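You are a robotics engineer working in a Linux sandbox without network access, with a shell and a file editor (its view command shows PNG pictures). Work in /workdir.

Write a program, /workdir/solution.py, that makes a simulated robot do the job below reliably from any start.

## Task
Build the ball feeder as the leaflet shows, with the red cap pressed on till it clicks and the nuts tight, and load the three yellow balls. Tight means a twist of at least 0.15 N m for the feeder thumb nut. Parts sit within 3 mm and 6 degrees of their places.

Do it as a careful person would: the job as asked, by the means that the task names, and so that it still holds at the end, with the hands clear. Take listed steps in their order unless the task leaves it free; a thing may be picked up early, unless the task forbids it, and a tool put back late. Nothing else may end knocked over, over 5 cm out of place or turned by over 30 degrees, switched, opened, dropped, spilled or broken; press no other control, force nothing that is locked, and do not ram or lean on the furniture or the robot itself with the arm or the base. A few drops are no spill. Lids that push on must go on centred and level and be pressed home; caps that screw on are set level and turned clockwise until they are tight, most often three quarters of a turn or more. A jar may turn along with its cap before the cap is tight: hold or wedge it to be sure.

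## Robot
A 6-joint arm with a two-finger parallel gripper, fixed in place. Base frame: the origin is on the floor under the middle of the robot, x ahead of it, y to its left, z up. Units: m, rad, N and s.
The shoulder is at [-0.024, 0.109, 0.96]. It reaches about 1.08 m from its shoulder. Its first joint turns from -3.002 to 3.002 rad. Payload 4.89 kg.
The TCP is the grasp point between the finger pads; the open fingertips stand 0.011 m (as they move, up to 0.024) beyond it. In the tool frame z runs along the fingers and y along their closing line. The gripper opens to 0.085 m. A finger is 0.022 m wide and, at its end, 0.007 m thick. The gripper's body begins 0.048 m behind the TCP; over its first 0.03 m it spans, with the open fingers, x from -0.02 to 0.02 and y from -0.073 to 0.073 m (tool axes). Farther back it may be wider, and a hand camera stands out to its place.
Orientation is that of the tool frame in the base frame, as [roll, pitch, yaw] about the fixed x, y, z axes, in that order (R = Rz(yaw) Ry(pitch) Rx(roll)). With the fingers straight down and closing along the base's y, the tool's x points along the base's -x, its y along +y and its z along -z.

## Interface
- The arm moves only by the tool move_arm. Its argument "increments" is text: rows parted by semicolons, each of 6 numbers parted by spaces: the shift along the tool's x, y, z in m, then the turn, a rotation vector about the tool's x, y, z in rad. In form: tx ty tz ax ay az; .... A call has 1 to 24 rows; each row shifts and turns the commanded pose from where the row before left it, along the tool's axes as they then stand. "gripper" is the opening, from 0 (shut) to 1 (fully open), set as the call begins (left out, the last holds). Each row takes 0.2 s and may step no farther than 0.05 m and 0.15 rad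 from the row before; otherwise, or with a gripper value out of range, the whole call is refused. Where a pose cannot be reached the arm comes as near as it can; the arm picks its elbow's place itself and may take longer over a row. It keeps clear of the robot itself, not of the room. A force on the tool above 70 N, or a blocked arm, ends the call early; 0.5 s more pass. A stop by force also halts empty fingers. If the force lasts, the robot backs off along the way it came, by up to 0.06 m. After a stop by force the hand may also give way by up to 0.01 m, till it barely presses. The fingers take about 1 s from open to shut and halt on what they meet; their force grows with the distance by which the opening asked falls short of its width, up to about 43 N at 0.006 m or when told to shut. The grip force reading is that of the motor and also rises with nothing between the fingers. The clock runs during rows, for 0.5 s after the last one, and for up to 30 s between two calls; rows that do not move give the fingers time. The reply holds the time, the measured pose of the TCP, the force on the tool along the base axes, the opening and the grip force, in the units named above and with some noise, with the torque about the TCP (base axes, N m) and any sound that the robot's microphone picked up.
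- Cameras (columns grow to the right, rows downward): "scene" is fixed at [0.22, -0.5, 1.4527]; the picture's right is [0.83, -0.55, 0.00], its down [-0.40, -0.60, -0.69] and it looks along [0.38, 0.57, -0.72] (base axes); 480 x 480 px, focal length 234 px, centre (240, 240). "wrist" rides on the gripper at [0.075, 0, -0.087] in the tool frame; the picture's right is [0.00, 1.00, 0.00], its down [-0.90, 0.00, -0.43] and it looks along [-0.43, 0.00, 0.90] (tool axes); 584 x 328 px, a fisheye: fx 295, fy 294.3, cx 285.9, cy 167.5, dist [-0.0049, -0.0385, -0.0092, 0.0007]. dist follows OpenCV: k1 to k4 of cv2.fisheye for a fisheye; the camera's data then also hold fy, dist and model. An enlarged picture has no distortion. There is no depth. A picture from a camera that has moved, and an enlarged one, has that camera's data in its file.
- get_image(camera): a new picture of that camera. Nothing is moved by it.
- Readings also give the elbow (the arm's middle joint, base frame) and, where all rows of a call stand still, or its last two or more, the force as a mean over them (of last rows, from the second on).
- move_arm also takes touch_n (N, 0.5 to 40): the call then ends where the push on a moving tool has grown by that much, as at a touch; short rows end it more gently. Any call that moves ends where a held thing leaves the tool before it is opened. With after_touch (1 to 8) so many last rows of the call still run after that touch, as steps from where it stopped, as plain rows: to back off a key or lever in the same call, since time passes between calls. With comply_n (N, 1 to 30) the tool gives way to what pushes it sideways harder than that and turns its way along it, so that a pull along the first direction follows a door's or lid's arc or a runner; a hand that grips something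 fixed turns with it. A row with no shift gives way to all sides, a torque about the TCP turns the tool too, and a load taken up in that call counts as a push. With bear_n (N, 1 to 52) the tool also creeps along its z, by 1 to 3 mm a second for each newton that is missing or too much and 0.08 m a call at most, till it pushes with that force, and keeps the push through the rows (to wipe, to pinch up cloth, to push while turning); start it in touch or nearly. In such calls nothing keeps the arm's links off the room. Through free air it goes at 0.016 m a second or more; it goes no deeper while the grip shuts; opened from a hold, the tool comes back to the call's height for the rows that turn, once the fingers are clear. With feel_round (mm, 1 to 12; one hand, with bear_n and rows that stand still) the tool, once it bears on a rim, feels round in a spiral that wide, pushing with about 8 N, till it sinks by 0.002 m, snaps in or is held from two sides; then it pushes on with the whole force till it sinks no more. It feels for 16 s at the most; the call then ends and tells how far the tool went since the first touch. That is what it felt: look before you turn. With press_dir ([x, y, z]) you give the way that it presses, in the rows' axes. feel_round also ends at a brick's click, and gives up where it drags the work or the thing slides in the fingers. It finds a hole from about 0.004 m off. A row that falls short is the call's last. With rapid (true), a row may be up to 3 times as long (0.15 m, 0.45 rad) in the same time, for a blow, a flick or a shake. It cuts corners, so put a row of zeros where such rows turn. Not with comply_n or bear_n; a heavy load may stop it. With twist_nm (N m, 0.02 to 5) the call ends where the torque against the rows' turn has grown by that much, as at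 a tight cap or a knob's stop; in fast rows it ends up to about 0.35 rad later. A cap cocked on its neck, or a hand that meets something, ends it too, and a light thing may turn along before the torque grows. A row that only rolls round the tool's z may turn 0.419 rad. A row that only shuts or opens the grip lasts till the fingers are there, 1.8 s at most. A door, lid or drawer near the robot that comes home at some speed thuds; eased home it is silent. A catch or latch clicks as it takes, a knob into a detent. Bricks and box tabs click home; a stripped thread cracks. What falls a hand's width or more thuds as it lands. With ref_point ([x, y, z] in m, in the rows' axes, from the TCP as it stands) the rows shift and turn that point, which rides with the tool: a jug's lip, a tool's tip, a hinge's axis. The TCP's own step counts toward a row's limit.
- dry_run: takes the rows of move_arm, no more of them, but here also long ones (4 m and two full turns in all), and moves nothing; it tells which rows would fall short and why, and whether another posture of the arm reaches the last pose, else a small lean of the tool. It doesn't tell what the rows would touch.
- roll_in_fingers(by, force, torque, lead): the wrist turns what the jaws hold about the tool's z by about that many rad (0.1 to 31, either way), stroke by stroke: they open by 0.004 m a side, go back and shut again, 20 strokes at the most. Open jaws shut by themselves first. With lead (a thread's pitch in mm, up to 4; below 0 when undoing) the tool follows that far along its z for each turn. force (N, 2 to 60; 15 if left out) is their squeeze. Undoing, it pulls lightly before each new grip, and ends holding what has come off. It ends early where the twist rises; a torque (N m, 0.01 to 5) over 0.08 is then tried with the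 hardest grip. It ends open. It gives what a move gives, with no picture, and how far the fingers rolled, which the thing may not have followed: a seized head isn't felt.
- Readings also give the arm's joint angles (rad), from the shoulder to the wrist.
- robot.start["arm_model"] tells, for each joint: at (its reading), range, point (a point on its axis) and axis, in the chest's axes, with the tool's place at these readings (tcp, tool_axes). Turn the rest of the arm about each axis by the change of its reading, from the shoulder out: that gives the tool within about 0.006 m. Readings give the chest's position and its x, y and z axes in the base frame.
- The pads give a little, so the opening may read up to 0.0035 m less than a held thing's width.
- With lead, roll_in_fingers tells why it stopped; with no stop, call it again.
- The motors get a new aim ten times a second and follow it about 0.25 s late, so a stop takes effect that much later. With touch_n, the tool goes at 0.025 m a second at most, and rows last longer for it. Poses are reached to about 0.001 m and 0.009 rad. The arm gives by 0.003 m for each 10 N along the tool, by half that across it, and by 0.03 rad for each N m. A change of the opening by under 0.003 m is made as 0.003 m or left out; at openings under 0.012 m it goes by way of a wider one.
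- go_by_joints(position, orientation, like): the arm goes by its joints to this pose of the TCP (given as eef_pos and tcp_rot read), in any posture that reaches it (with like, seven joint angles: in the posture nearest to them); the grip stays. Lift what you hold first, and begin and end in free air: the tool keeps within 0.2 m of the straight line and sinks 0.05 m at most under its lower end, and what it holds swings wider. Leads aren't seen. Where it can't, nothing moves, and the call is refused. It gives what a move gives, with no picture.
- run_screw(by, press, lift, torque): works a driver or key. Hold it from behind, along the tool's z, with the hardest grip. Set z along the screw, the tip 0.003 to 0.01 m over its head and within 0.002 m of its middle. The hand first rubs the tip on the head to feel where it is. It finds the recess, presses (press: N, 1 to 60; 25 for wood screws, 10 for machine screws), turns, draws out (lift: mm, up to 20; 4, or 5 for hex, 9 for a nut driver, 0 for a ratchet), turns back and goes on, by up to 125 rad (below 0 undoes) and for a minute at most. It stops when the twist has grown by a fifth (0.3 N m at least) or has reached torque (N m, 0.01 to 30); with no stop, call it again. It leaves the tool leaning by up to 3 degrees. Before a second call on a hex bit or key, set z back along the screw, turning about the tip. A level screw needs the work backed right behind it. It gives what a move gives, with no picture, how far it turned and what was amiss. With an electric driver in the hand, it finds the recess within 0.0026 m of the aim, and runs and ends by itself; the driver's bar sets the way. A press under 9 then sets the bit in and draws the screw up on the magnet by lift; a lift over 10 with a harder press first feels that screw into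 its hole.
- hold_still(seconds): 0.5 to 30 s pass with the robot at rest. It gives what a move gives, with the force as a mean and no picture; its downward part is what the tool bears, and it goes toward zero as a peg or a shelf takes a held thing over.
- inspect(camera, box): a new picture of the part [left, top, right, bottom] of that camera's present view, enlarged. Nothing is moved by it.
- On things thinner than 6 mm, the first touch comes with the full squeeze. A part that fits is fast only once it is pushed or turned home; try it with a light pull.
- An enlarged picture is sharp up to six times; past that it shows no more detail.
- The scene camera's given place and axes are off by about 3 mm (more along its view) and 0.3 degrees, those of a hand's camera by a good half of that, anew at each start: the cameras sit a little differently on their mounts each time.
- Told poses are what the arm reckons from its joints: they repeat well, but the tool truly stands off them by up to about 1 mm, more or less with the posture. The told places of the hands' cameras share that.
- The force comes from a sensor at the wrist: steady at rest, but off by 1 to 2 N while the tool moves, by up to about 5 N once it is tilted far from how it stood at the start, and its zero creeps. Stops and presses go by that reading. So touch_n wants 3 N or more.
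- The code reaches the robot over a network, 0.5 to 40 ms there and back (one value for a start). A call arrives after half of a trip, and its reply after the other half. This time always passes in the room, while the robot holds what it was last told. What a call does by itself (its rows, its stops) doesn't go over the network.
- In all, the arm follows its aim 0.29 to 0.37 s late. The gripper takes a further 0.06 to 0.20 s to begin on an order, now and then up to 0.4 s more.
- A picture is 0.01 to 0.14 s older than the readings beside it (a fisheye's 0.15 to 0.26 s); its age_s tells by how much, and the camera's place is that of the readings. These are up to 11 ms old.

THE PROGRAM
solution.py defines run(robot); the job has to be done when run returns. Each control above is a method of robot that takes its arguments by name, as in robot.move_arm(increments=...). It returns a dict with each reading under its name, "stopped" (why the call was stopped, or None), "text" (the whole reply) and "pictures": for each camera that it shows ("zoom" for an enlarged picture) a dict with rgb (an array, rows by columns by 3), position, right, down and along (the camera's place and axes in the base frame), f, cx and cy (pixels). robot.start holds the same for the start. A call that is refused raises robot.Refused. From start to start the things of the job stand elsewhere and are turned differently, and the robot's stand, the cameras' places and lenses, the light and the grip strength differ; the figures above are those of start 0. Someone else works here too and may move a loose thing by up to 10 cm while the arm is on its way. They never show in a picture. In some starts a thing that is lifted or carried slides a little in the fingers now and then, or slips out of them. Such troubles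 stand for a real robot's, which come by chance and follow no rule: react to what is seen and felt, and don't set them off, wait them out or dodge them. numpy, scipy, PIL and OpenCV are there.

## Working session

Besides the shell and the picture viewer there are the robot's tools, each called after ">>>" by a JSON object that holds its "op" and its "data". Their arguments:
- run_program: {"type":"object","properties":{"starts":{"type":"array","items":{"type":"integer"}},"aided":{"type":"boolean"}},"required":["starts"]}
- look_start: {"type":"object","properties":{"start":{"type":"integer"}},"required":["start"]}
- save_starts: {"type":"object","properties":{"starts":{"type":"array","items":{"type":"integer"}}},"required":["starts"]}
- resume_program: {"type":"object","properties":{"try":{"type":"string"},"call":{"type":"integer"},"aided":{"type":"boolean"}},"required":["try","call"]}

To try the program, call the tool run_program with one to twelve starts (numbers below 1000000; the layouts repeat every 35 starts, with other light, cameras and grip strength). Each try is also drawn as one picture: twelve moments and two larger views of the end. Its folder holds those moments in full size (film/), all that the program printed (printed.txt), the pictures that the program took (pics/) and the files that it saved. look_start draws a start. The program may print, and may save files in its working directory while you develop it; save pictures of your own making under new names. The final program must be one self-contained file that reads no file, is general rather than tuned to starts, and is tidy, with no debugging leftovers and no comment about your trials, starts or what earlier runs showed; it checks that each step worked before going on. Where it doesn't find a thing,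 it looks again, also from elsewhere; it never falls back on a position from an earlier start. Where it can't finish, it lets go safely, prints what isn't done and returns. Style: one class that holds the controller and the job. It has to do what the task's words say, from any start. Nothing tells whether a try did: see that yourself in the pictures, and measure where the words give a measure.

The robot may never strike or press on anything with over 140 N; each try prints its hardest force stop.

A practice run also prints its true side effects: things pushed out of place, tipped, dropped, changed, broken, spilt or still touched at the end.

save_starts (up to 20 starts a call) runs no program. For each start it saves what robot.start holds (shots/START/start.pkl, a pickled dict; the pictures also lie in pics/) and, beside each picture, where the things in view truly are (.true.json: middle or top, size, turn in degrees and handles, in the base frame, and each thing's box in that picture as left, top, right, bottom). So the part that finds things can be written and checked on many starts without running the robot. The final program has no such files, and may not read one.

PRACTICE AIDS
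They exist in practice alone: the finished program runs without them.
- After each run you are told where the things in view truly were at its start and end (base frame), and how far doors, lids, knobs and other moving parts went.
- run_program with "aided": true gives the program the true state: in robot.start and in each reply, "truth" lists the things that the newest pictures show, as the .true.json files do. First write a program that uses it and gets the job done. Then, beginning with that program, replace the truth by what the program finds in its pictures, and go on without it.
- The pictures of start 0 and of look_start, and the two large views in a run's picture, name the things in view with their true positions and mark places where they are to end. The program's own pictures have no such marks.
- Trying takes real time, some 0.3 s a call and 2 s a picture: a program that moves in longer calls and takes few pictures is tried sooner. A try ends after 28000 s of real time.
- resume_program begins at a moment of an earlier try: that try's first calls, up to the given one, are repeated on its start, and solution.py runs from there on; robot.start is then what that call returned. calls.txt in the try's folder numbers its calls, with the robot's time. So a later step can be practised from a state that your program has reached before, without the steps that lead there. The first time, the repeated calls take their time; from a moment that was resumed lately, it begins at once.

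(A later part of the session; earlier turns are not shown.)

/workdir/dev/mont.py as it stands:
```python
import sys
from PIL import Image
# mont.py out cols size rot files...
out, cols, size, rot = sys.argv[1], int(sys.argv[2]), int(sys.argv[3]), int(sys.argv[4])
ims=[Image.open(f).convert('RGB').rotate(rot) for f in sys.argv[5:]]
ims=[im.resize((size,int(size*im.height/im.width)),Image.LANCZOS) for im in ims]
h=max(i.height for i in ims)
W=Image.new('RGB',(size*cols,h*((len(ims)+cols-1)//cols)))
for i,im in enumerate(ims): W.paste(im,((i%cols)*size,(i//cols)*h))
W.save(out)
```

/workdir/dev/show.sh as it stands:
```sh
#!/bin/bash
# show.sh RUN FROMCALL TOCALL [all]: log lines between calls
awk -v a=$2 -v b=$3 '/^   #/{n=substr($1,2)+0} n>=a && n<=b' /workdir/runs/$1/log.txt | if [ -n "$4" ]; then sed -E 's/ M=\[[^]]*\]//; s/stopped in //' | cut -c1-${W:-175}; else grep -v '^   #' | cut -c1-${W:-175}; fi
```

>>> {"op": "run_program", "data": {"starts": [46,49,53,71,72,73,76,77,82,86,87,89]}}

```text
start 46: the program ran to its end; ended at 1839 s after 691 calls; force stops 0; side effects: none; picture: runs/023_start46/film.png
truly, at the start (base frame, m): feeder base middle [0.622, 0.214, 0.809], turned -178.0 degrees; gear motor middle [0.741, 0.578, 0.801], turned -44.0 degrees; ball chute middle [0.561, -0.048, 0.764], turned -90.0 degrees; lower deck middle [0.573, 0.427, 0.757], turned -88.0 degrees; pocket disc middle [0.569, 0.603, 0.757], turned -68.0 degrees; top deck middle [0.753, 0.434, 0.756], turned -88.0 degrees; long spacer middle [0.736, 0.05, 0.779], turned -90.0 degrees; short spacer middle [0.704, 0.023, 0.769], turned 32.0 degrees; feeder ball middle [0.525, -0.189, 0.768], turned 52.0 degrees; long spacer middle [0.736, 0.0, 0.779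], turned -90.0 degrees; short spacer middle [0.559, -0.137, 0.769], turned 8.0 degrees; feeder ball middle [0.634, -0.19, 0.768], turned -90.0 degrees; long spacer middle [0.736, -0.05, 0.779], turned -90.0 degrees; short spacer middle [0.524, 0.028, 0.769], turned 49.0 degrees; feeder ball middle [0.76, -0.185, 0.768], turned -54.0 degrees; feeder tube middle [0.8, 0.019, 0.784], turned 114.0 degrees
truly, at the end (base frame, m): feeder base middle [0.623, 0.214, 0.809], turned -178.0 degrees; lower deck middle [0.631, 0.214, 0.823], turned -178.0 degrees; pocket disc middle [0.623, 0.214, 0.842], turned -89.0 degrees; top deck middle [0.63, 0.213, 0.869], turned -178.0 degrees; long spacer middle [0.587, 0.148, 0.783], turned -86.0 degrees; short spacer middle [0.588, 0.149, 0.84], turned 15.0 degrees; feeder ball middle [0.582, 0.211, 0.879], turned -51.0 degrees; feeder ball middle [0.584, 0.213, 0.919], turned -31.0 degrees; feeder tube middle [0.583, 0.212, 0.906], turned 113.0 degrees; loading collar middle [0.584, 0.212, 0.949], turned -12.0 degrees; feeder thumb nut middle [0.697, 0.216, 0.874], turned 79.0 degrees; feeder thumb nut middle [0.584, 0.277, 0.874], turned 53.0 degrees; feeder thumb nut middle [0.587, 0.149, 0.874], turned -129.0 degrees; shaft cap middle [0.623, 0.214, 0.858], turned 78.0 degrees; feeder plate board middle [0.66, 0.51, 0.744], turned -88.0 degrees; ball feeder leaflet middle [0.977, 0.132, 0.873], turned -91.0 degrees
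Trying again: the chute is no longer where it was.
The feeder is built and loaded.

start 49: the program ran to its end; ended at 1920 s after 572 calls; force stops 0; side effects: none; picture: runs/023_start49/film.png
truly, at the start (base frame, m): feeder base middle [0.723, 0.196, 0.809], turned -90.0 degrees; gear motor middle [0.803, 0.604, 0.801], turned -50.0 degrees; ball chute middle [0.572, -0.058, 0.764], turned 89.0 degrees; lower deck middle [0.617, 0.406, 0.757], turned 179.0 degrees; pocket disc middle [0.658, 0.59, 0.757], turned 95.0 degrees; top deck middle [0.791, 0.432, 0.756], turned -90.0 degrees; long spacer middle [0.786, 0.05, 0.779], turned -90.0 degrees; short spacer middle [0.812, -0.188, 0.769], turned -63.0 degrees; feeder ball middle [0.61, -0.19, 0.768], turned -90.0 degrees; long spacer middle [0.786, 0.0, 0.779], turned -90.0 degrees; short spacer middle [0.626, -0.122, 0.769], turned 41.0 degrees; feeder ball middle [0.684, -0.19, 0.768], turned -90.0 degrees; long spacer middle [0.786, -0.05, 0.779], turned -90.0 degrees; short spacer middle [0.727, 0.018, 0.769], turned 29.0 degrees; feeder ball middle [0.758, -0.19, 0.768], turned -90.0 degrees; feeder tube middle [0.783, -0.118, 0.788], turned -90.0 degrees
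truly, at the end (base frame, m): feeder base middle [0.722, 0.196, 0.809], turned -90.0 degrees; ball chute middle [0.67, 0.196, 0.768], turned -90.0 degrees; lower deck middle [0.722, 0.205, 0.823], turned -90.0 degrees; pocket disc middle [0.722, 0.196, 0.842], turned 90.0 degrees; top deck middle [0.722, 0.204, 0.869], turned -90.0 degrees; feeder ball middle [0.724, 0.155, 0.879], turned -155.0 degrees; feeder ball middle [0.722, 0.157, 0.918], turned -133.0 degrees; feeder tube middle [0.723, 0.156, 0.906], turned -67.0 degrees; loading collar middle [0.724, 0.156, 0.949], turned -15.0 degrees; feeder thumb nut middle [0.658, 0.159, 0.874], turned 129.0 degrees; feeder thumb nut middle [0.786, 0.159, 0.874], turned -20.0 degrees; feeder thumb nut middle [0.722, 0.27, 0.874], turned 9.0 degrees; shaft cap middle [0.722, 0.196, 0.858], turned 60.0 degrees; feeder parts board middle [0.698, -0.07, 0.75], turned -90.0 degrees; ball feeder leaflet middle [1.033, 0.25, 0.873], turned -83.0 degrees
The feeder is built and loaded.

start 53: the program ran to its end; ended at 1966 s after 675 calls; force stops 0; side effects: none; picture: runs/023_start53/film.png
truly, at the start (base frame, m): feeder base middle [0.723, 0.155, 0.809], turned -92.0 degrees; gear motor middle [0.847, 0.506, 0.801], turned -147.0 degrees; ball chute middle [0.676, -0.108, 0.764], turned -89.0 degrees; lower deck middle [0.672, 0.362, 0.757], turned -91.0 degrees; pocket disc middle [0.632, 0.552, 0.757], turned 81.0 degrees; top deck middle [0.852, 0.358, 0.756], turned -91.0 degrees; long spacer middle [0.849, -0.005, 0.779], turned -89.0 degrees; short spacer middle [0.683, 0.0, 0.769], turned -107.0 degrees; feeder ball middle [0.685, -0.2, 0.768], turned 26.0 degrees; long spacer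 middle [0.85, -0.055, 0.779], turned -89.0 degrees; short spacer middle [0.767, -0.125, 0.769], turned -9.0 degrees; feeder ball middle [0.753, -0.248, 0.768], turned -89.0 degrees; long spacer middle [0.851, -0.105, 0.779], turned -89.0 degrees; short spacer middle [0.795, -0.107, 0.769], turned -89.0 degrees; feeder ball middle [0.827, -0.246, 0.768], turned -89.0 degrees; feeder tube middle [0.85, -0.173, 0.788], turned -89.0 degrees
truly, at the end (base frame, m): feeder base middle [0.724, 0.154, 0.809], turned -92.0 degrees; ball chute middle [0.671, 0.156, 0.768], turned -92.0 degrees; lower deck middle [0.724, 0.162, 0.823], turned -92.0 degrees; pocket disc middle [0.724, 0.154, 0.842], turned 88.0 degrees; top deck middle [0.724, 0.162, 0.869], turned -92.0 degrees; long spacer middle [0.726, 0.228, 0.783], turned -98.0 degrees; long spacer middle [0.658, 0.119, 0.783], turned -79.0 degrees; feeder ball middle [0.721, 0.114, 0.879], turned -70.0 degrees; feeder ball middle [0.724, 0.114, 0.919], turned -101.0 degrees; feeder tube middle [0.723, 0.114, 0.906], turned -63.0 degrees; loading collar middle [0.723, 0.115, 0.949], turned -145.0 degrees; feeder thumb nut middle [0.658, 0.119, 0.874], turned -114.0 degrees; feeder thumb nut middle [0.726, 0.228, 0.874], turned 142.0 degrees; feeder thumb nut middle [0.786, 0.115, 0.874], turned 139.0 degrees; shaft cap middle [0.724, 0.154, 0.858], turned 114.0 degrees; feeder parts board middle [0.764, -0.127, 0.75], turned -89.0 degrees
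The feeder is built and loaded.

start 71: the program ran to its end; ended at 1814 s after 700 calls; force stops 0; side effects: none; picture: runs/023_start71/film.png
truly, at the start (base frame, m): feeder base middle [0.668, 0.15, 0.809], turned -90.0 degrees; gear motor middle [0.704, 0.473, 0.801], turned 144.0 degrees; ball chute middle [0.536, -0.17, 0.764], turned 5.0 degrees; lower deck middle [0.536, 0.335, 0.757], turned -179.0 degrees; pocket disc middle [0.57, 0.536, 0.757], turned -70.0 degrees; top deck middle [0.748, 0.36, 0.756], turned -90.0 degrees; long spacer middle [0.736, 0.0, 0.779], turned -90.0 degrees; short spacer middle [0.801, -0.194, 0.747], turned 84.0 degrees; feeder ball middle [0.56, -0.24, 0.768], turned -90.0 degrees; long spacer middle [0.736, -0.05, 0.779], turned -90.0 degrees; short spacer middle [0.529, -0.053, 0.769], turned 129.0 degrees; feeder ball middle [0.634, -0.24, 0.768], turned -90.0 degrees; long spacer middle [0.736, -0.1, 0.779], turned -90.0 degrees; short spacer middle [0.629, -0.067, 0.769], turned -90.0 degrees; feeder ball middle [0.708, -0.24, 0.768], turned -90.0 degrees; feeder tube middle [0.825, -0.162, 0.763], turned -99.0 degrees
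truly, at the end (base frame, m): feeder base middle [0.668, 0.15, 0.809], turned -90.0 degrees; ball chute middle [0.615, 0.15, 0.768], turned -90.0 degrees; lower deck middle [0.668, 0.158, 0.823], turned -90.0 degrees; pocket disc middle [0.668, 0.151, 0.842], turned -90.0 degrees; top deck middle [0.668, 0.158, 0.869], turned -90.0 degrees; long spacer middle [0.604, 0.113, 0.783], turned -72.0 degrees; long spacer middle [0.668, 0.224, 0.783], turned -96.0 degrees; short spacer middle [0.668, 0.225, 0.84], turned 147.0 degrees; feeder ball middle [0.667, 0.111, 0.879], turned -140.0 degrees; feeder ball middle [0.669, 0.109, 0.919], turned -131.0 degrees; feeder tube middle [0.668, 0.11, 0.906], turned -104.0 degrees; loading collar middle [0.668, 0.11, 0.949], turned -25.0 degrees; feeder thumb nut middle [0.604, 0.113, 0.874], turned -108.0 degrees; feeder thumb nut middle [0.732, 0.113, 0.874], turned 162.0 degrees; feeder thumb nut middle [0.668, 0.224, 0.874], turned -19.0 degrees; shaft cap middle [0.668, 0.15, 0.858], turned -32.0 degrees
Trying again: the short spacer is no longer where it was.
Trying again: the short spacer is no longer where it was.
Trying again: the short spacer is no longer where it was.
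Trying again: the short spacer slipped out of the fingers.
Trying again: the nut is no longer where it was.
The feeder is built and loaded.

start 72: the simulator could not run this start; take another

start 73: the program ran to its end; ended at 1594 s after 592 calls; force stops 0; side effects: none; picture: runs/023_start73/film.png
truly, at the start (base frame, m): feeder base middle [0.683, 0.107, 0.809], turned -88.0 degrees; gear motor middle [0.788, 0.501, 0.801], turned -76.0 degrees; ball chute middle [0.598, -0.202, 0.764], turned 81.0 degrees; lower deck middle [0.624, 0.321, 0.757], turned -88.0 degrees; pocket disc middle [0.655, 0.497, 0.757], turned 22.0 degrees; top deck middle [0.804, 0.327, 0.756], turned -88.0 degrees; long spacer middle [0.786, -0.05, 0.779], turned -90.0 degrees; short spacer middle [0.597, -0.088, 0.769], turned 85.0 degrees; feeder ball middle [0.61, -0.29, 0.768], turned -90.0 degrees; long spacer middle [0.786, -0.1, 0.779], turned -90.0 degrees; short spacer middle [0.547, -0.135, 0.747], turned -91.0 degrees; feeder ball middle [0.735, -0.287, 0.768], turned 91.0 degrees; long spacer middle [0.786, -0.15, 0.779], turned -90.0 degrees; short spacer middle [0.734, -0.137, 0.769], turned 114.0 degrees; feeder ball middle [0.81, -0.281, 0.768], turned 74.0 degrees; feeder tube middle [0.783, -0.218, 0.788], turned -90.0 degrees
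truly, at the end (base frame, m): feeder base middle [0.684, 0.107, 0.809], turned -88.0 degrees; ball chute middle [0.631, 0.105, 0.768], turned -88.0 degrees; lower deck middle [0.684, 0.115, 0.823], turned -88.0 degrees; pocket disc middle [0.684, 0.107, 0.842], turned 2.0 degrees; top deck middle [0.684, 0.115, 0.869], turned -88.0 degrees; feeder ball middle [0.687, 0.066, 0.919], turned 41.0 degrees; feeder ball middle [0.684, 0.067, 0.879], turned 19.0 degrees; feeder tube middle [0.686, 0.067, 0.906], turned -80.0 degrees; loading collar middle [0.686, 0.067, 0.949], turned -40.0 degrees; feeder thumb nut middle [0.681, 0.181, 0.874], turned -82.0 degrees; feeder thumb nut middle [0.621, 0.067, 0.874], turned -27.0 degrees; feeder thumb nut middle [0.749, 0.072, 0.874], turned 173.0 degrees; shaft cap middle [0.684, 0.107, 0.858], turned -123.0 degrees; feeder parts board middle [0.698, -0.17, 0.75], turned -90.0 degrees; ball feeder leaflet middle [1.027, 0.129, 0.873], turned -94.0 degrees
The feeder is built and loaded.

start 76: the simulator could not run this start; take another

start 77: the simulator could not run this start; take another

start 82: the program ran to its end; ended at 1700 s after 629 calls; force stops 0; side effects: none; picture: runs/023_start82/film.png
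truly, at the start (base frame, m): feeder base middle [0.659, 0.097, 0.809], turned -13.0 degrees; gear motor middle [0.753, 0.45, 0.801], turned 94.0 degrees; ball chute middle [0.59, -0.208, 0.764], turned -133.0 degrees; lower deck middle [0.603, 0.308, 0.757], turned -90.0 degrees; pocket disc middle [0.633, 0.499, 0.757], turned 85.0 degrees; top deck middle [0.783, 0.307, 0.756], turned -90.0 degrees; long spacer middle [0.802, -0.074, 0.779], turned -96.0 degrees; feeder ball middle [0.571, -0.292, 0.768], turned 166.0 degrees; long spacer middle [0.797, -0.124, 0.779], turned -96.0 degrees; short spacer middle [0.739, -0.135, 0.769], turned 106.0 degrees; feeder ball middle [0.676, -0.303, 0.768], turned -96.0 degrees; long spacer middle [0.792, -0.174, 0.779], turned -96.0 degrees; short spacer middle [0.758, -0.178, 0.769], turned 50.0 degrees; feeder ball middle [0.784, -0.272, 0.768], turned 2.0 degrees; feeder tube middle [0.849, -0.207, 0.784], turned -111.0 degrees; loading collar middle [0.692, -0.236, 0.761], turned -96.0 degrees
truly, at the end (base frame, m): feeder base middle [0.658, 0.097, 0.809], turned -12.0 degrees; lower deck middle [0.651, 0.099, 0.823], turned -12.0 degrees; pocket disc middle [0.658, 0.097, 0.842], turned 77.0 degrees; top deck middle [0.65, 0.099, 0.869], turned -13.0 degrees; feeder ball middle [0.698, 0.086, 0.879], turned 124.0 degrees; feeder ball middle [0.698, 0.089, 0.918], turned 19.0 degrees; feeder tube middle [0.698, 0.088, 0.906], turned -105.0 degrees; loading collar middle [0.698, 0.087, 0.949], turned -39.0 degrees; feeder thumb nut middle [0.708, 0.152, 0.874], turned -119.0 degrees; feeder thumb nut middle [0.68, 0.027, 0.874], turned 88.0 degrees; feeder thumb nut middle [0.586, 0.113, 0.874], turned 1.0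 degrees; shaft cap middle [0.658, 0.097, 0.858], turned 70.0 degrees; ball feeder leaflet middle [1.027, 0.174, 0.873], turned -92.0 degrees; feeder plate board middle [0.693, 0.388, 0.744], turned -90.0 degrees
Trying again: the ball is not to be seen on its seat.
Trying again: the ball slipped out of the fingers.
The feeder is built and loaded.

start 86: the program ran to its end; ended at 1725 s after 630 calls; force stops 0; side effects: none; picture: runs/023_start86/film.png
truly, at the start (base frame, m): feeder base middle [0.666, 0.238, 0.809], turned 1.0 degrees; gear motor middle [0.69, 0.594, 0.801], turned -86.0 degrees; ball chute middle [0.561, 0.002, 0.764], turned -90.0 degrees; lower deck middle [0.568, 0.46, 0.757], turned -90.0 degrees; pocket disc middle [0.537, 0.635, 0.757], turned 22.0 degrees; top deck middle [0.76, 0.432, 0.756], turned -177.0 degrees; long spacer middle [0.736, 0.1, 0.779], turned -90.0 degrees; short spacer middle [0.665, 0.024, 0.769], turned 66.0 degrees; feeder ball middle [0.581, -0.111, 0.768], turned 115.0 degrees; long spacer middle [0.736, 0.05, 0.779], turned -90.0 degrees; short spacer middle [0.648, 0.088, 0.769], turned 125.0 degrees; feeder ball middle [0.634, -0.14, 0.768], turned -90.0 degrees; long spacer middle [0.736, 0.0, 0.779], turned -90.0 degrees; short spacer middle [0.704, -0.014, 0.769], turned -142.0 degrees; feeder ball middle [0.708, -0.14, 0.768], turned -90.0 degrees; feeder tube middle [0.795, -0.065, 0.784], turned 42.0 degrees
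truly, at the end (base frame, m): feeder base middle [0.666, 0.238, 0.809], turned 1.0 degrees; lower deck middle [0.658, 0.238, 0.823], turned 1.0 degrees; pocket disc middle [0.666, 0.237, 0.842], turned 1.0 degrees; top deck middle [0.658, 0.237, 0.869], turned 1.0 degrees; long spacer middle [0.702, 0.303, 0.783], turned -67.0 degrees; short spacer middle [0.702, 0.302, 0.84], turned 63.0 degrees; feeder ball middle [0.707, 0.239, 0.919], turned -49.0 degrees; long spacer middle [0.592, 0.237, 0.783], turned -95.0 degrees; short spacer middle [0.592, 0.237, 0.84], turned -131.0 degrees; feeder ball middle [0.706, 0.237, 0.879], turned 70.0 degrees; feeder tube middle [0.706, 0.238, 0.906], turned 42.0 degrees; loading collar middle [0.706, 0.239, 0.949], turned 3.0 degrees; feeder thumb nut middle [0.592, 0.237, 0.874], turned -104.0 degrees; feeder thumb nut middle [0.704, 0.174, 0.874], turned -21.0 degrees; feeder thumb nut middle [0.702, 0.302, 0.874], turned -57.0 degrees; shaft cap middle [0.666, 0.238, 0.859], turned 165.0 degrees
Trying again: the top deck slipped out of the fingers.
The feeder is built and loaded.

start 87: the program ran to its end; ended at 1706 s after 664 calls; force stops 0; side effects: none; picture: runs/023_start87/film.png
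truly, at the start (base frame, m): feeder base middle [0.784, 0.154, 0.809], turned -84.0 degrees; gear motor middle [0.808, 0.547, 0.801], turned 152.0 degrees; ball chute middle [0.661, -0.098, 0.764], turned -90.0 degrees; lower deck middle [0.656, 0.357, 0.757], turned -179.0 degrees; pocket disc middle [0.68, 0.534, 0.757], turned 110.0 degrees; top deck middle [0.848, 0.36, 0.756], turned -90.0 degrees; long spacer middle [0.836, 0.0, 0.779], turned -90.0 degrees; short spacer middle [0.625, -0.027, 0.769], turned -105.0 degrees; feeder ball middle [0.632, -0.178, 0.768], turned -12.0 degrees; long spacer middle [0.836, -0.05, 0.779], turned -90.0 degrees; short spacer middle [0.78, -0.05, 0.769], turned -90.0 degrees; feeder ball middle [0.734, -0.24, 0.768], turned -90.0 degrees; long spacer middle [0.836, -0.1, 0.779], turned -90.0 degrees; short spacer middle [0.686, -0.206, 0.769], turned -26.0 degrees; feeder ball middle [0.872, -0.174, 0.768], turned 111.0 degrees; feeder tube middle [0.895, -0.059, 0.784], turned -160.0 degrees
truly, at the end (base frame, m): feeder base middle [0.784, 0.154, 0.809], turned -84.0 degrees; ball chute middle [0.731, 0.149, 0.768], turned -84.0 degrees; lower deck middle [0.783, 0.162, 0.823], turned -84.0 degrees; pocket disc middle [0.784, 0.154, 0.842], turned 96.0 degrees; top deck middle [0.783, 0.162, 0.869], turned -84.0 degrees; long spacer middle [0.724, 0.111, 0.783], turned -91.0 degrees; feeder ball middle [0.788, 0.116, 0.879], turned -34.0 degrees; feeder ball middle [0.788, 0.114, 0.918], turned 93.0 degrees; long spacer middle [0.852, 0.124, 0.783], turned -92.0 degrees; short spacer middle [0.724, 0.111, 0.84], turned -16.0 degrees; feeder tube middle [0.788, 0.115, 0.906], turned -156.0 degrees; loading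 collar middle [0.788, 0.115, 0.949], turned -24.0 degrees; feeder thumb nut middle [0.851, 0.124, 0.874], turned 105.0 degrees; feeder thumb nut middle [0.776, 0.228, 0.874], turned -19.0 degrees; feeder thumb nut middle [0.724, 0.111, 0.874], turned -119.0 degrees; shaft cap middle [0.784, 0.154, 0.859], turned 56.0 degrees
Trying again: the cap is no longer where it was.
The feeder is built and loaded.

start 89: the program ran to its end; ended at 1901 s after 666 calls; force stops 0; side effects: none; picture: runs/023_start89/film.png
truly, at the start (base frame, m): feeder base middle [0.604, 0.153, 0.809], turned 173.0 degrees; gear motor middle [0.649, 0.519, 0.801], turned 18.0 degrees; ball chute middle [0.516, -0.097, 0.764], turned -91.0 degrees; lower deck middle [0.519, 0.377, 0.757], turned -91.0 degrees; pocket disc middle [0.525, 0.553, 0.757], turned -71.0 degrees; top deck middle [0.699, 0.373, 0.756], turned -91.0 degrees; long spacer middle [0.693, -0.003, 0.779], turned -91.0 degrees; short spacer middle [0.545, 0.025, 0.769], turned 106.0 degrees; feeder ball middle [0.512, -0.239, 0.768], turned -91.0 degrees; long spacer middle [0.692, -0.053, 0.779], turned -91.0 degrees; short spacer middle [0.609, 0.019, 0.769], turned 107.0 degrees; feeder ball middle [0.586, -0.24, 0.768], turned -91.0 degrees; long spacer middle [0.691, -0.103, 0.779], turned -91.0 degrees; short spacer middle [0.624, -0.109, 0.769], turned 67.0 degrees; feeder ball middle [0.707, -0.247, 0.768], turned -28.0 degrees; feeder tube middle [0.686, -0.171, 0.788], turned -91.0 degrees
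truly, at the end (base frame, m): feeder base middle [0.604, 0.153, 0.809], turned 173.0 degrees; ball chute middle [0.611, 0.206, 0.768], turned 173.0 degrees; lower deck middle [0.612, 0.152, 0.823], turned 173.0 degrees; pocket disc middle [0.604, 0.153, 0.842], turned -97.0 degrees; top deck middle [0.612, 0.152, 0.869], turned 173.0 degrees; short spacer middle [0.56, 0.094, 0.84], turned 126.0 degrees; feeder ball middle [0.564, 0.157, 0.879], turned -63.0 degrees; long spacer middle [0.559, 0.094, 0.783], turned -29.0 degrees; feeder ball middle [0.565, 0.159, 0.919], turned -20.0 degrees; feeder tube middle [0.564, 0.158, 0.906], turned -79.0 degrees; loading collar middle [0.564, 0.158, 0.949], turned -33.0 degrees; feeder thumb nut middle [0.559, 0.094, 0.874], turned 71.0 degrees; feeder thumb nut middle [0.677, 0.144, 0.874], turned -62.0 degrees; feeder thumb nut middle [0.575, 0.221, 0.874], turned -157.0 degrees; shaft cap middle [0.604, 0.153, 0.858], turned -102.0 degrees; ball feeder leaflet middle [0.924, 0.094, 0.873], turned -93.0 degrees
The feeder is built and loaded.
```

```bash
cd /workdir && cp -r src src_023 && for s in 46 49 53 71 73 82 86 87 89; do echo "== $s"; grep -E "^(MISHAP|END|Trace)" runs/023_start$s/log.txt; grep -c "torque asked" runs/023_start$s/log.txt; cat runs/023_start$s/printed.txt | tail -3; done; ls runs/023_start46 | head -20; ls runs/023_start72 runs/023_start76 2>&1 | tail
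```

```text
== 46
MISHAP the chute is no longer where it was
END calls 691 wall 4034
3
Trying again: the chute is no longer where it was.
The feeder is built and loaded.
== 49
END calls 572 wall 4353
4
The feeder is built and loaded.
== 53
END calls 675 wall 4337
3
The feeder is built and loaded.
== 71
MISHAP the short spacer is no longer where it was
MISHAP the short spacer is no longer where it was
MISHAP the short spacer is no longer where it was
MISHAP the short spacer slipped out of the fingers
MISHAP the nut is no longer where it was
END calls 700 wall 3874
3
Trying again: the short spacer slipped out of the fingers.
Trying again: the nut is no longer where it was.
The feeder is built and loaded.
== 73
END calls 592 wall 3663
3
The feeder is built and loaded.
== 82
MISHAP the ball is not to be seen on its seat
MISHAP the ball slipped out of the fingers
END calls 629 wall 3980
3
Trying again: the ball is not to be seen on its seat.
Trying again: the ball slipped out of the fingers.
The feeder is built and loaded.
== 86
MISHAP the top deck slipped out of the fingers
END calls 630 wall 3901
3
Trying again: the top deck slipped out of the fingers.
The feeder is built and loaded.
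== 87
MISHAP the cap is no longer where it was
END calls 664 wall 3777
3
Trying again: the cap is no longer where it was.
The feeder is built and loaded.
== 89
END calls 666 wall 4420
3
The feeder is built and loaded.
calls.txt
d006_measure_base_base.jpg
d008_measure_base_base.jpg
d011_measure_base_base.jpg
d013_measure_base_base.jpg
d016_measure_base_base.jpg
d019_scan.jpg
d021_scan.jpg
d023_scan.jpg
d025_scan.jpg
d027_tri_chute.jpg
d030_take_chute.jpg
d034_scan.jpg
d036_tri_chute.jpg
d040_take_chute.jpg
d047_hand_chute.jpg
d049_hand_chute.jpg
d050_check_base_base.jpg
d060_seated_chute.jpg
d063_scan.jpg
v117.pkl
v120.pkl
v121.pkl
v130.pkl
v133.pkl
v135.pkl
v139.pkl
v145.pkl
v148.pkl
v149.pkl
```

View /workdir/runs/023_start71/film.png

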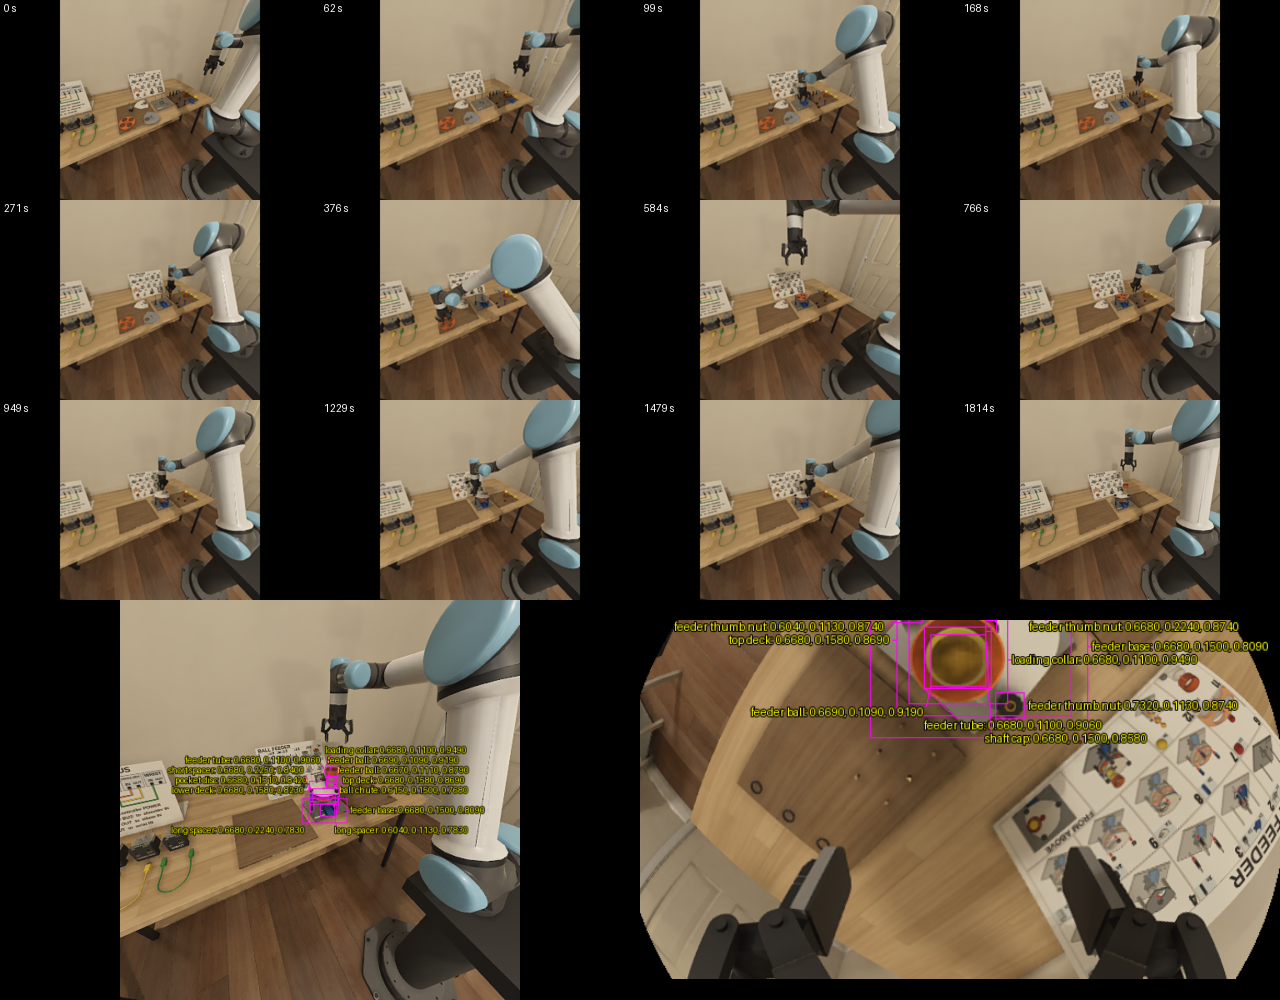

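```bash
cd /workdir && grep -vE "^   #" runs/023_start71/log.txt | awk '/^STEP 8/,/^STEP 11/' | cut -c1-230 | head -120
```

```text
STEP 8 short spacer after call 255 wall 1571
  scan 258 0.6s collar 3.76, short spacer 3.75, nut 3.57, short spacer 3.53, nut 3.47
  tri short spacer True view 260 mid [627.96 -67.35 769.16] foot 8.2 tilt 0.0 like 2.91 views 258 260 0.5s
  takes short spacer {} 676 2.1s
  plan short spacer 0.2s cost 0.88 width 15 play 10 firm 1.00 low 33.0 take [ 1.1   7.92 -7.91] put [  2.08   7.78 -14.87] to tilt 0
  fit take short spacer view 264 share 0.99 like 2.86 moved [ 0.24 -0.13 -0.  ] [ 0.   -0.01  0.02] 
  align 1 calls, miss [-0.28  0.14 -0.07] [-1.53 -0.36 -1.98]
  inhand short spacer view 270 like 2.52 moved [ 0.   -0.3   0.17] [-0.06 -0.08 -0.09] True 0.0s
  inhand short spacer view 272 like 2.61 moved [-0.04 -0.04 -0.05] [-0.03 -0.03 -0.09] True 0.0s
  fit check_base base view 273 share 0.83  moved [-0.33  0.19  0.03] [-0.    0.    0.03] 
  align 3 calls, miss [ 0.19  0.43 -0.58] [0.1  0.05 3.63]
  lower left 0.3
  fit seated short spacer view 284 share 0.82 like 2.16 moved [-0.54  0.2  -0.02] [-0.    0.01  0.02] 
STEP 9 short spacer after call 284 wall 1650
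  scan 287 0.4s short spacer 3.69, nut 3.54, nut 3.49, nut 2.80
  tri short spacer True view 289 mid [528.17 -53.41 769.16] foot 8.2 tilt 0.0 like 2.91 views 287 289 0.5s
  takes short spacer {} 622 1.6s
  plan short spacer 0.2s cost 0.76 width 15 play 10 firm 1.00 low 33.0 take [ -0.    -0.   -16.93] put [0.03 0.05 0.16] to tilt 0
  fit take short spacer view 293 share 0.98 like 2.86 moved [ 0.04 -0.15 -0.  ] [-0.01 -0.01  0.14] 
  align 2 calls, miss [-0.05 -0.26 -0.23] [-0.3  -2.24  3.55]
  inhand short spacer view 300 like 2.40 moved [ 0.02 -0.79  0.2 ] [-0.06 -0.06 -0.09] True 0.0s
  inhand short spacer view 302 like 2.32 moved [0.06 0.01 0.3 ] [-0.09  0.   -0.01] True 0.0s
  fit check_base base view 303 share 0.88  moved [ 0.33  0.24 -0.32] [ 0.   -0.    0.11] 
  align 1 calls, miss [-0.17 -0.09 -0.41] [-0.84 -2.87  7.95]
  lower left 0.0
  fit seated short spacer view 311 share 0.87 like 2.41 moved [ 0.3   0.32 -0.03] [-0.04 -0.13  0.28] 
STEP 10 short spacer after call 311 wall 1716
  scan 314 0.3s ball 3.82, short spacer 3.55, tube 2.95
  tri short spacer True view 316 mid [ 800.76 -194.66  747.78] foot 0.2 tilt 90.0 like 2.62 views 314 316 0.6s
  takes short spacer {} 0 0.7s
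  scan 320 0.5s tube 2.67
  spot [523.07 322.1  740.16]
  scan 322 0.4s ball 3.82, short spacer 3.53, tube 2.90
  tri short spacer True view 324 mid [ 800.62 -194.64  747.73] foot 0.2 tilt 90.0 like 2.68 views 322 324 0.5s
  takes short spacer {'snug': True} 4 1.3s
  plan short spacer 0.1s cost 5.14 width 42 play 6 firm 0.50 low 9.5 take [ -0.    -0.   -95.86] put [ 0.  0. 15.] to tilt 90
  fit take short spacer view 328 share 0.43 like 1.46 moved [0.46 0.58 0.  ] [0.   0.   0.07] 
MISHAP the short spacer is no longer where it was
STEP 10 short spacer after call 329 wall 1764
  scan 332 0.4s ball 3.72, short spacer 3.40, tube 2.95
  tri short spacer True view 334 mid [ 800.46 -194.61  747.8 ] foot 0.2 tilt 90.0 like 2.69 views 332 334 0.5s
  takes short spacer {} 0 0.6s
  scan 338 0.9s tube 3.11, nut 2.95, nut 2.64
  scan 340 0.5s collar 3.69, ball 3.69, ball 3.57, short spacer 3.50, tube 3.03, tube 2.69
  scan 342 0.5s nut 3.65, nut 3.56, nut 3.26
  spot [591.41 363.51 740.16]
  scan 344 0.4s ball 3.72, short spacer 3.56, tube 2.91
  tri short spacer True view 346 mid [ 800.49 -194.49  747.86] foot 0.2 tilt 90.0 like 2.77 views 344 346 0.5s
  takes short spacer {'snug': True} 4 1.3s
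  plan short spacer 0.1s cost 5.03 width 42 play 6 firm 0.50 low 9.5 take [  0.     0.   -95.63] put [-0. -0. 15.] to tilt 90
  fit take short spacer view 350 share 0.42 like 1.40 moved [ 0.42  0.74 -0.  ] [0.   0.   0.04] 
MISHAP the short spacer is no longer where it was
STEP 10 short spacer after call 351 wall 1818
  scan 354 0.4s ball 3.69, short spacer 3.34, tube 2.94
  tri short spacer True view 356 mid [ 800.7  -194.39  747.79] foot 0.2 tilt 90.0 like 2.58 views 354 356 0.6s
  takes short spacer {} 0 0.7s
  scan 360 1.5s tube 2.81, tube 2.78, tube 2.65, nut 2.60, nut 2.59, nut 2.52
  spot [594.3  438.57 740.16]
  scan 363 0.4s ball 3.68, short spacer 3.29, tube 2.97
  tri short spacer True view 365 mid [ 800.41 -194.44  747.83] foot 0.2 tilt 90.0 like 2.72 views 363 365 0.6s
  takes short spacer {'snug': True} 4 1.5s
  plan short spacer 0.1s cost 4.36 width 42 play 6 firm 0.50 low 9.5 take [  0.     0.   -95.83] put [ 0.  0. 30.] to tilt 90
  fit take short spacer view 369 share 0.42 like 1.43 moved [ 0.47  0.4  -0.  ] [0.   0.   0.09] 
MISHAP the short spacer is no longer where it was
STEP 10 short spacer after call 370 wall 1864
  scan 373 0.4s ball 3.71, short spacer 3.38, tube 2.83
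  tri short spacer True view 375 mid [ 800.56 -194.34  747.86] foot 0.2 tilt 90.0 like 2.53 views 373 375 0.7s
  takes short spacer {} 0 0.7s
  scan 379 1.8s tube 2.79, nut 2.77, nut 2.61, nut 2.60, nut 2.43
  scan 381 0.7s collar 3.69, ball 3.68, ball 3.60, short spacer 3.52, tube 3.01
  scan 383 0.6s nut 3.69, nut 3.62, nut 3.25
  spot [508.72 226.5  740.16]
  scan 385 0.5s ball 3.71, short spacer 3.53, tube 2.89
  tri short spacer True view 387 mid [ 800.54 -194.31  747.7 ] foot 0.2 tilt 90.0 like 2.80 views 385 387 0.6s
  takes short spacer {'snug': True} 20 1.7s
  plan short spacer 0.1s cost 2.97 width 42 play 10 firm 1.00 low 1.5 take [ 14.92  -1.54 -95.88] put [0. 0. 0.] to tilt 90
  fit take short spacer view 391 share 0.55 like 2.13 moved [0.13 0.16 0.  ] [ 0.    0.   -0.05] 
  align 2 calls, miss [ 0.1   0.55 -0.34] [-2.23 -0.13  8.19]
  inhand short spacer view 399 like 2.34 moved [-0.09 -0.23 -0.43] [ 0.02  0.   -0.05] True 0.0s
MISHAP the short spacer slipped out of the fingers
STEP 10 short spacer after call 403 wall 1949
  scan 406 0.6s nut 3.71, short spacer 3.50, collar 3.45, nut 2.93
  tri short spacer True view 408 mid [711.37 -64.12 755.62] foot 8.2 tilt 90.0 like 2.77 views 406 408 0.6s
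  takes short spacer {} 198 1.2s
  plan short spacer 0.2s cost 4.71 width 15 play 10 firm 1.00 low 9.5 take [ 13.63 -32.24  22.91] put [  27.74  -47.46 -149.76] to tilt 0
  fit take short spacer view 411 share 0.79 like 2.73 moved [-0.77 -0.86 -0.  ] [-0.    0.01 -0.1 ] 
  align 4 calls, miss [ 0.2  -0.41  0.25] [-0.82  5.33  4.56]
  inhand short spacer view 421 like 2.18 moved [ 0.03 -1.03  0.07] [0.39 0.06 0.55] True 0.0s
  inhand short spacer view 424 like 2.17 moved [-0.53  1.09  0.17] [ 0.05  0.15 -0.03] True 0.0s
  fit check_base base view 425 share 0.89  moved [ 0.33 -0.31  0.09] [-0.    0.   -0.08] 
  align 3 calls, miss [-0.51 -0.54  0.21] [-2.38  3.74 -2.22]
  lower left 1.4
  fit seated short spacer view 435 share 0.97 like 2.57 moved [-0.06  0.    0.02] [-0.06 -0.12 -0.04] 
STEP 11 top deck after call 435 wall 2030
```

```bash
cd /workdir && grep -vE "^   #" runs/023_start82/log.txt | awk '/^STEP 17/,/^END/' | cut -c1-230 | head -80; echo; grep -vE "^   #" runs/023_start86/log.txt | awk '/^STEP 11/,/^STEP 12/' | cut -c1-230 | head -50
```

```text
STEP 17 ball after call 520 wall 3750
  scan 523 0.2s ball 3.80, ball 3.79, ball ring 3.03
  tri ball True view 525 mid [ 571.27 -292.07  767.68] foot 8.2 tilt 0.0 like 2.90 views 523 525 0.2s
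  takes ball {} 527 1.3s
  plan ball 0.2s cost 0.66 width 40 play 10 firm 1.00 low 23.0 take [  0.  -0. -15.] put [-0.06 -0.07  2.51] to tilt 0
  fit take ball view 529 share 1.00 like 2.94 moved [-0.12  0.52 -0.  ] [ 0.  0. -0.] 
  align 1 calls, miss [-0.25 -0.24  0.57] [ 0.46  4.02 -1.21]
  inhand ball view 535 like 1.59 moved [0. 0. 0.] [-0. -0. -0.] True 0.0s
  inhand ball view 537 like 1.60 moved [0. 0. 0.] [-0. -0. -0.] True 0.0s
  fit check_base base view 538 share 0.72  moved [0.1  0.03 0.06] [-0.   -0.   -0.06] 
  align 3 calls, miss [-0.36  0.44  0.05] [ 2.95  3.96 -1.63]
  lower left -1.1
  fit seated ball view 547 share 0.46 like 1.82 moved [0.51 1.49 0.01] [-0.  0. -0.] 
STEP 18 ball after call 547 wall 3807
  scan 550 0.2s ball 3.83, ball 3.74, ball ring 3.35, ball ring 3.08
  tri ball True view 552 mid [ 676.76 -302.75  767.68] foot 8.2 tilt 0.0 like 2.93 views 550 552 0.2s
  takes ball {} 479 1.2s
  plan ball 0.2s cost 0.59 width 40 play 10 firm 1.00 low 23.0 take [ 0. -0.  0.] put [-0.06 -0.07  2.45] to tilt 0
  fit take ball view 556 share 1.00 like 2.91 moved [-0.51  0.62 -0.  ] [-0. -0. -0.] 
  align 2 calls, miss [ 0.55  0.14 -0.43] [-1.59 -0.   -1.59]
  inhand ball view 563 like 1.73 moved [0. 0. 0.] [ 0. -0.  0.] True 0.0s
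  inhand ball view 565 like 1.74 moved [0. 0. 0.] [ 0. -0.  0.] True 0.0s
  fit check_base base view 566 share 0.72  moved [-0.26  0.14 -0.1 ] [-0.   -0.   -0.01] 
  align 1 calls, miss [ 0.15 -0.29 -0.04] [1.95 3.91 0.57]
  lower left -1.2
  fit seated ball view 574 share 0.58 like 1.93 moved [ 0.62 -0.44  0.02] [ 0. -0.  0.] 
  fit seated ball view 576 share 0.61 like 1.96 moved [ 0.6  -0.31  0.03] [ 0. -0. -0.] 
MISHAP the ball is not to be seen on its seat
STEP 18 ball after call 577 wall 3870
  fit seated ball view 579 share 0.46 like 1.93 moved [ 0.57 -0.94  0.02] [-0. -0. -0.] 
  fit seated ball view 581 share 0.70 like 2.06 moved [ 0.34 -0.56  0.02] [ 0. -0. -0.] 
  fit seated ball view 583 share 0.59 like 2.02 moved [ 0.59 -0.6   0.02] [ 0. -0. -0.] 
  fit seated ball view 585 share 0.64 like 2.05 moved [ 0.62 -0.55  0.01] [ 0. -0. -0.] 
STEP 19 ball after call 585 wall 3884
  scan 588 0.2s ball 3.82, ball ring 3.42, ball ring 2.99
  tri ball True view 590 mid [ 784.34 -272.07  767.68] foot 8.2 tilt 0.0 like 2.94 views 588 590 0.2s
  takes ball {} 392 1.2s
  plan ball 0.2s cost 0.66 width 40 play 10 firm 1.00 low 23.0 take [ 0. -0. 45.] put [-0.06 -0.07  2.44] to tilt 0
  fit take ball view 594 share 1.00 like 2.94 moved [-1.09  0.   -0.  ] [-0.  0. -0.] 
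  align 2 calls, miss [ 0.16  0.49 -0.23] [ 2.54 -0.28 -7.23]
MISHAP the ball slipped out of the fingers
STEP 19 ball after call 602 wall 3921
  scan 605 0.2s ball 3.81, ball ring 3.40, ball ring 3.35
  tri ball True view 607 mid [ 781.78 -270.52  767.68] foot 8.2 tilt 0.0 like 2.90 views 605 607 0.1s
  takes ball {} 392 1.1s
  plan ball 0.1s cost 0.63 width 40 play 10 firm 1.00 low 23.0 take [ 0. -0. 45.] put [-0.06 -0.07  2.44] to tilt 0
  fit take ball view 611 share 1.00 like 2.92 moved [-0.89  0.36 -0.  ] [-0. -0. -0.] 
  align 0 calls, miss [-0.13  0.03 -0.63] [3.96 1.12 3.8 ]
  inhand ball view 616 like 1.60 moved [0. 0. 0.] [ 0. -0.  0.] True 0.0s
  inhand ball view 618 like 1.39 moved [0. 0. 0.] [ 0. -0.  0.] True 0.0s
  fit check_base base view 619 share 0.74  moved [ 0.09 -0.42  0.03] [-0.   -0.   -0.02] 
  align 3 calls, miss [-0.05 -0.32  0.59] [1.91 0.88 1.77]
  lower left -1.0
  fit seated ball view 629 share 0.80 like 2.06 moved [ 0.28  0.96 -0.01] [-0. -0. -0.] 
END calls 629 wall 3980

STEP 11 top deck after call 350 wall 1970
  scan 353 0.6s top deck 3.67
  tri top deck True view 355 mid [751.57 433.05 756.79] foot 8.5 tilt 0.0 like 2.77 views 353 355 1.8s
  takes top deck {} 80 0.3s
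  plan top deck 0.1s cost 1.09 width 56 play 10 firm 1.00 low 15.0 take [  -0.      0.   -117.26] put [ 0.    0.05 61.56] to tilt 0
  fit take top deck view 358 share 0.88 like 2.54 moved [ 0.32  0.36 -0.01] [0.02 0.   0.01] 
  align 1 calls, miss [ 0.01 -0.16  0.53] [ 3.1  -3.24  0.2 ]
MISHAP the top deck slipped out of the fingers
STEP 11 top deck after call 365 wall 2002
  scan 368 0.6s top deck 3.63
  tri top deck True view 370 mid [741.38 420.87 756.79] foot 8.5 tilt 0.0 like 2.75 views 368 370 1.5s
  takes top deck {} 75 0.3s
  plan top deck 0.1s cost 1.07 width 56 play 10 firm 1.00 low 15.0 take [   0.      0.   -117.84] put [ 0.    0.05 61.56] to tilt 0
  fit take top deck view 373 share 0.88 like 2.53 moved [ 0.17  0.21 -0.01] [0.01 0.   0.  ] 
  align 2 calls, miss [-0.04  0.47  0.03] [5.47 1.35 0.95]
  inhand top deck view 380 like 2.50 moved [-0.15 -0.62  0.4 ] [ 0.11 -0.09  0.17] True 0.1s
  inhand top deck view 383 like 2.47 moved [-0.94  1.43  0.67] [ 0.06 -2.78  0.2 ] True 0.7s
  fit check_base base view 384 share 0.77  moved [ 0.42 -0.64  0.08] [-0.   -0.   -0.08] 
  align 2 calls, miss [-0.24  0.09  0.18] [ 2.81 -0.47 -6.75]
  lower left 2.8
  fit seated top deck view 392 share 0.55 like 2.10 moved [ 0.62 -0.39  0.32] [-0.01 -0.37  2.34] 
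STEP 12 nut after call 392 wall 2069
```

```bash
cd /workdir/runs && python3 ../dev/mont.py /tmp/a.png 3 500 0 023_start71/d314* 023_start71/d316* 023_start71/d328* 023_start71/d391* 023_start71/d399* 023_start71/d406*; cd ..; dev/show.sh 023_start71 391 404 | cut -c1-260; dev/show.sh 023_start86 355 366 | cut -c1-260;  dev/show.sh 023_start86 380 393 | cut -c1-260; dev/show.sh 023_start82 592 603 | cut -c1-260
```

```text
  align 2 calls, miss [ 0.1   0.55 -0.34] [-2.23 -0.13  8.19]
  inhand short spacer view 399 like 2.34 moved [-0.09 -0.23 -0.43] [ 0.02  0.   -0.05] True 0.0s
MISHAP the short spacer slipped out of the fingers
STEP 10 short spacer after call 403 wall 1949
  fit take top deck view 358 share 0.88 like 2.54 moved [ 0.32  0.36 -0.01] [0.02 0.   0.01] 
  align 1 calls, miss [ 0.01 -0.16  0.53] [ 3.1  -3.24  0.2 ]
MISHAP the top deck slipped out of the fingers
STEP 11 top deck after call 365 wall 2002
  inhand top deck view 383 like 2.47 moved [-0.94  1.43  0.67] [ 0.06 -2.78  0.2 ] True 0.7s
  fit check_base base view 384 share 0.77  moved [ 0.42 -0.64  0.08] [-0.   -0.   -0.08] 
  align 2 calls, miss [-0.24  0.09  0.18] [ 2.81 -0.47 -6.75]
  lower left 2.8
  fit seated top deck view 392 share 0.55 like 2.10 moved [ 0.62 -0.39  0.32] [-0.01 -0.37  2.34] 
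STEP 12 nut after call 392 wall 2069
  fit take ball view 594 share 1.00 like 2.94 moved [-1.09  0.   -0.  ] [-0.  0. -0.] 
  align 2 calls, miss [ 0.16  0.49 -0.23] [ 2.54 -0.28 -7.23]
MISHAP the ball slipped out of the fingers
STEP 19 ball after call 602 wall 3921
```

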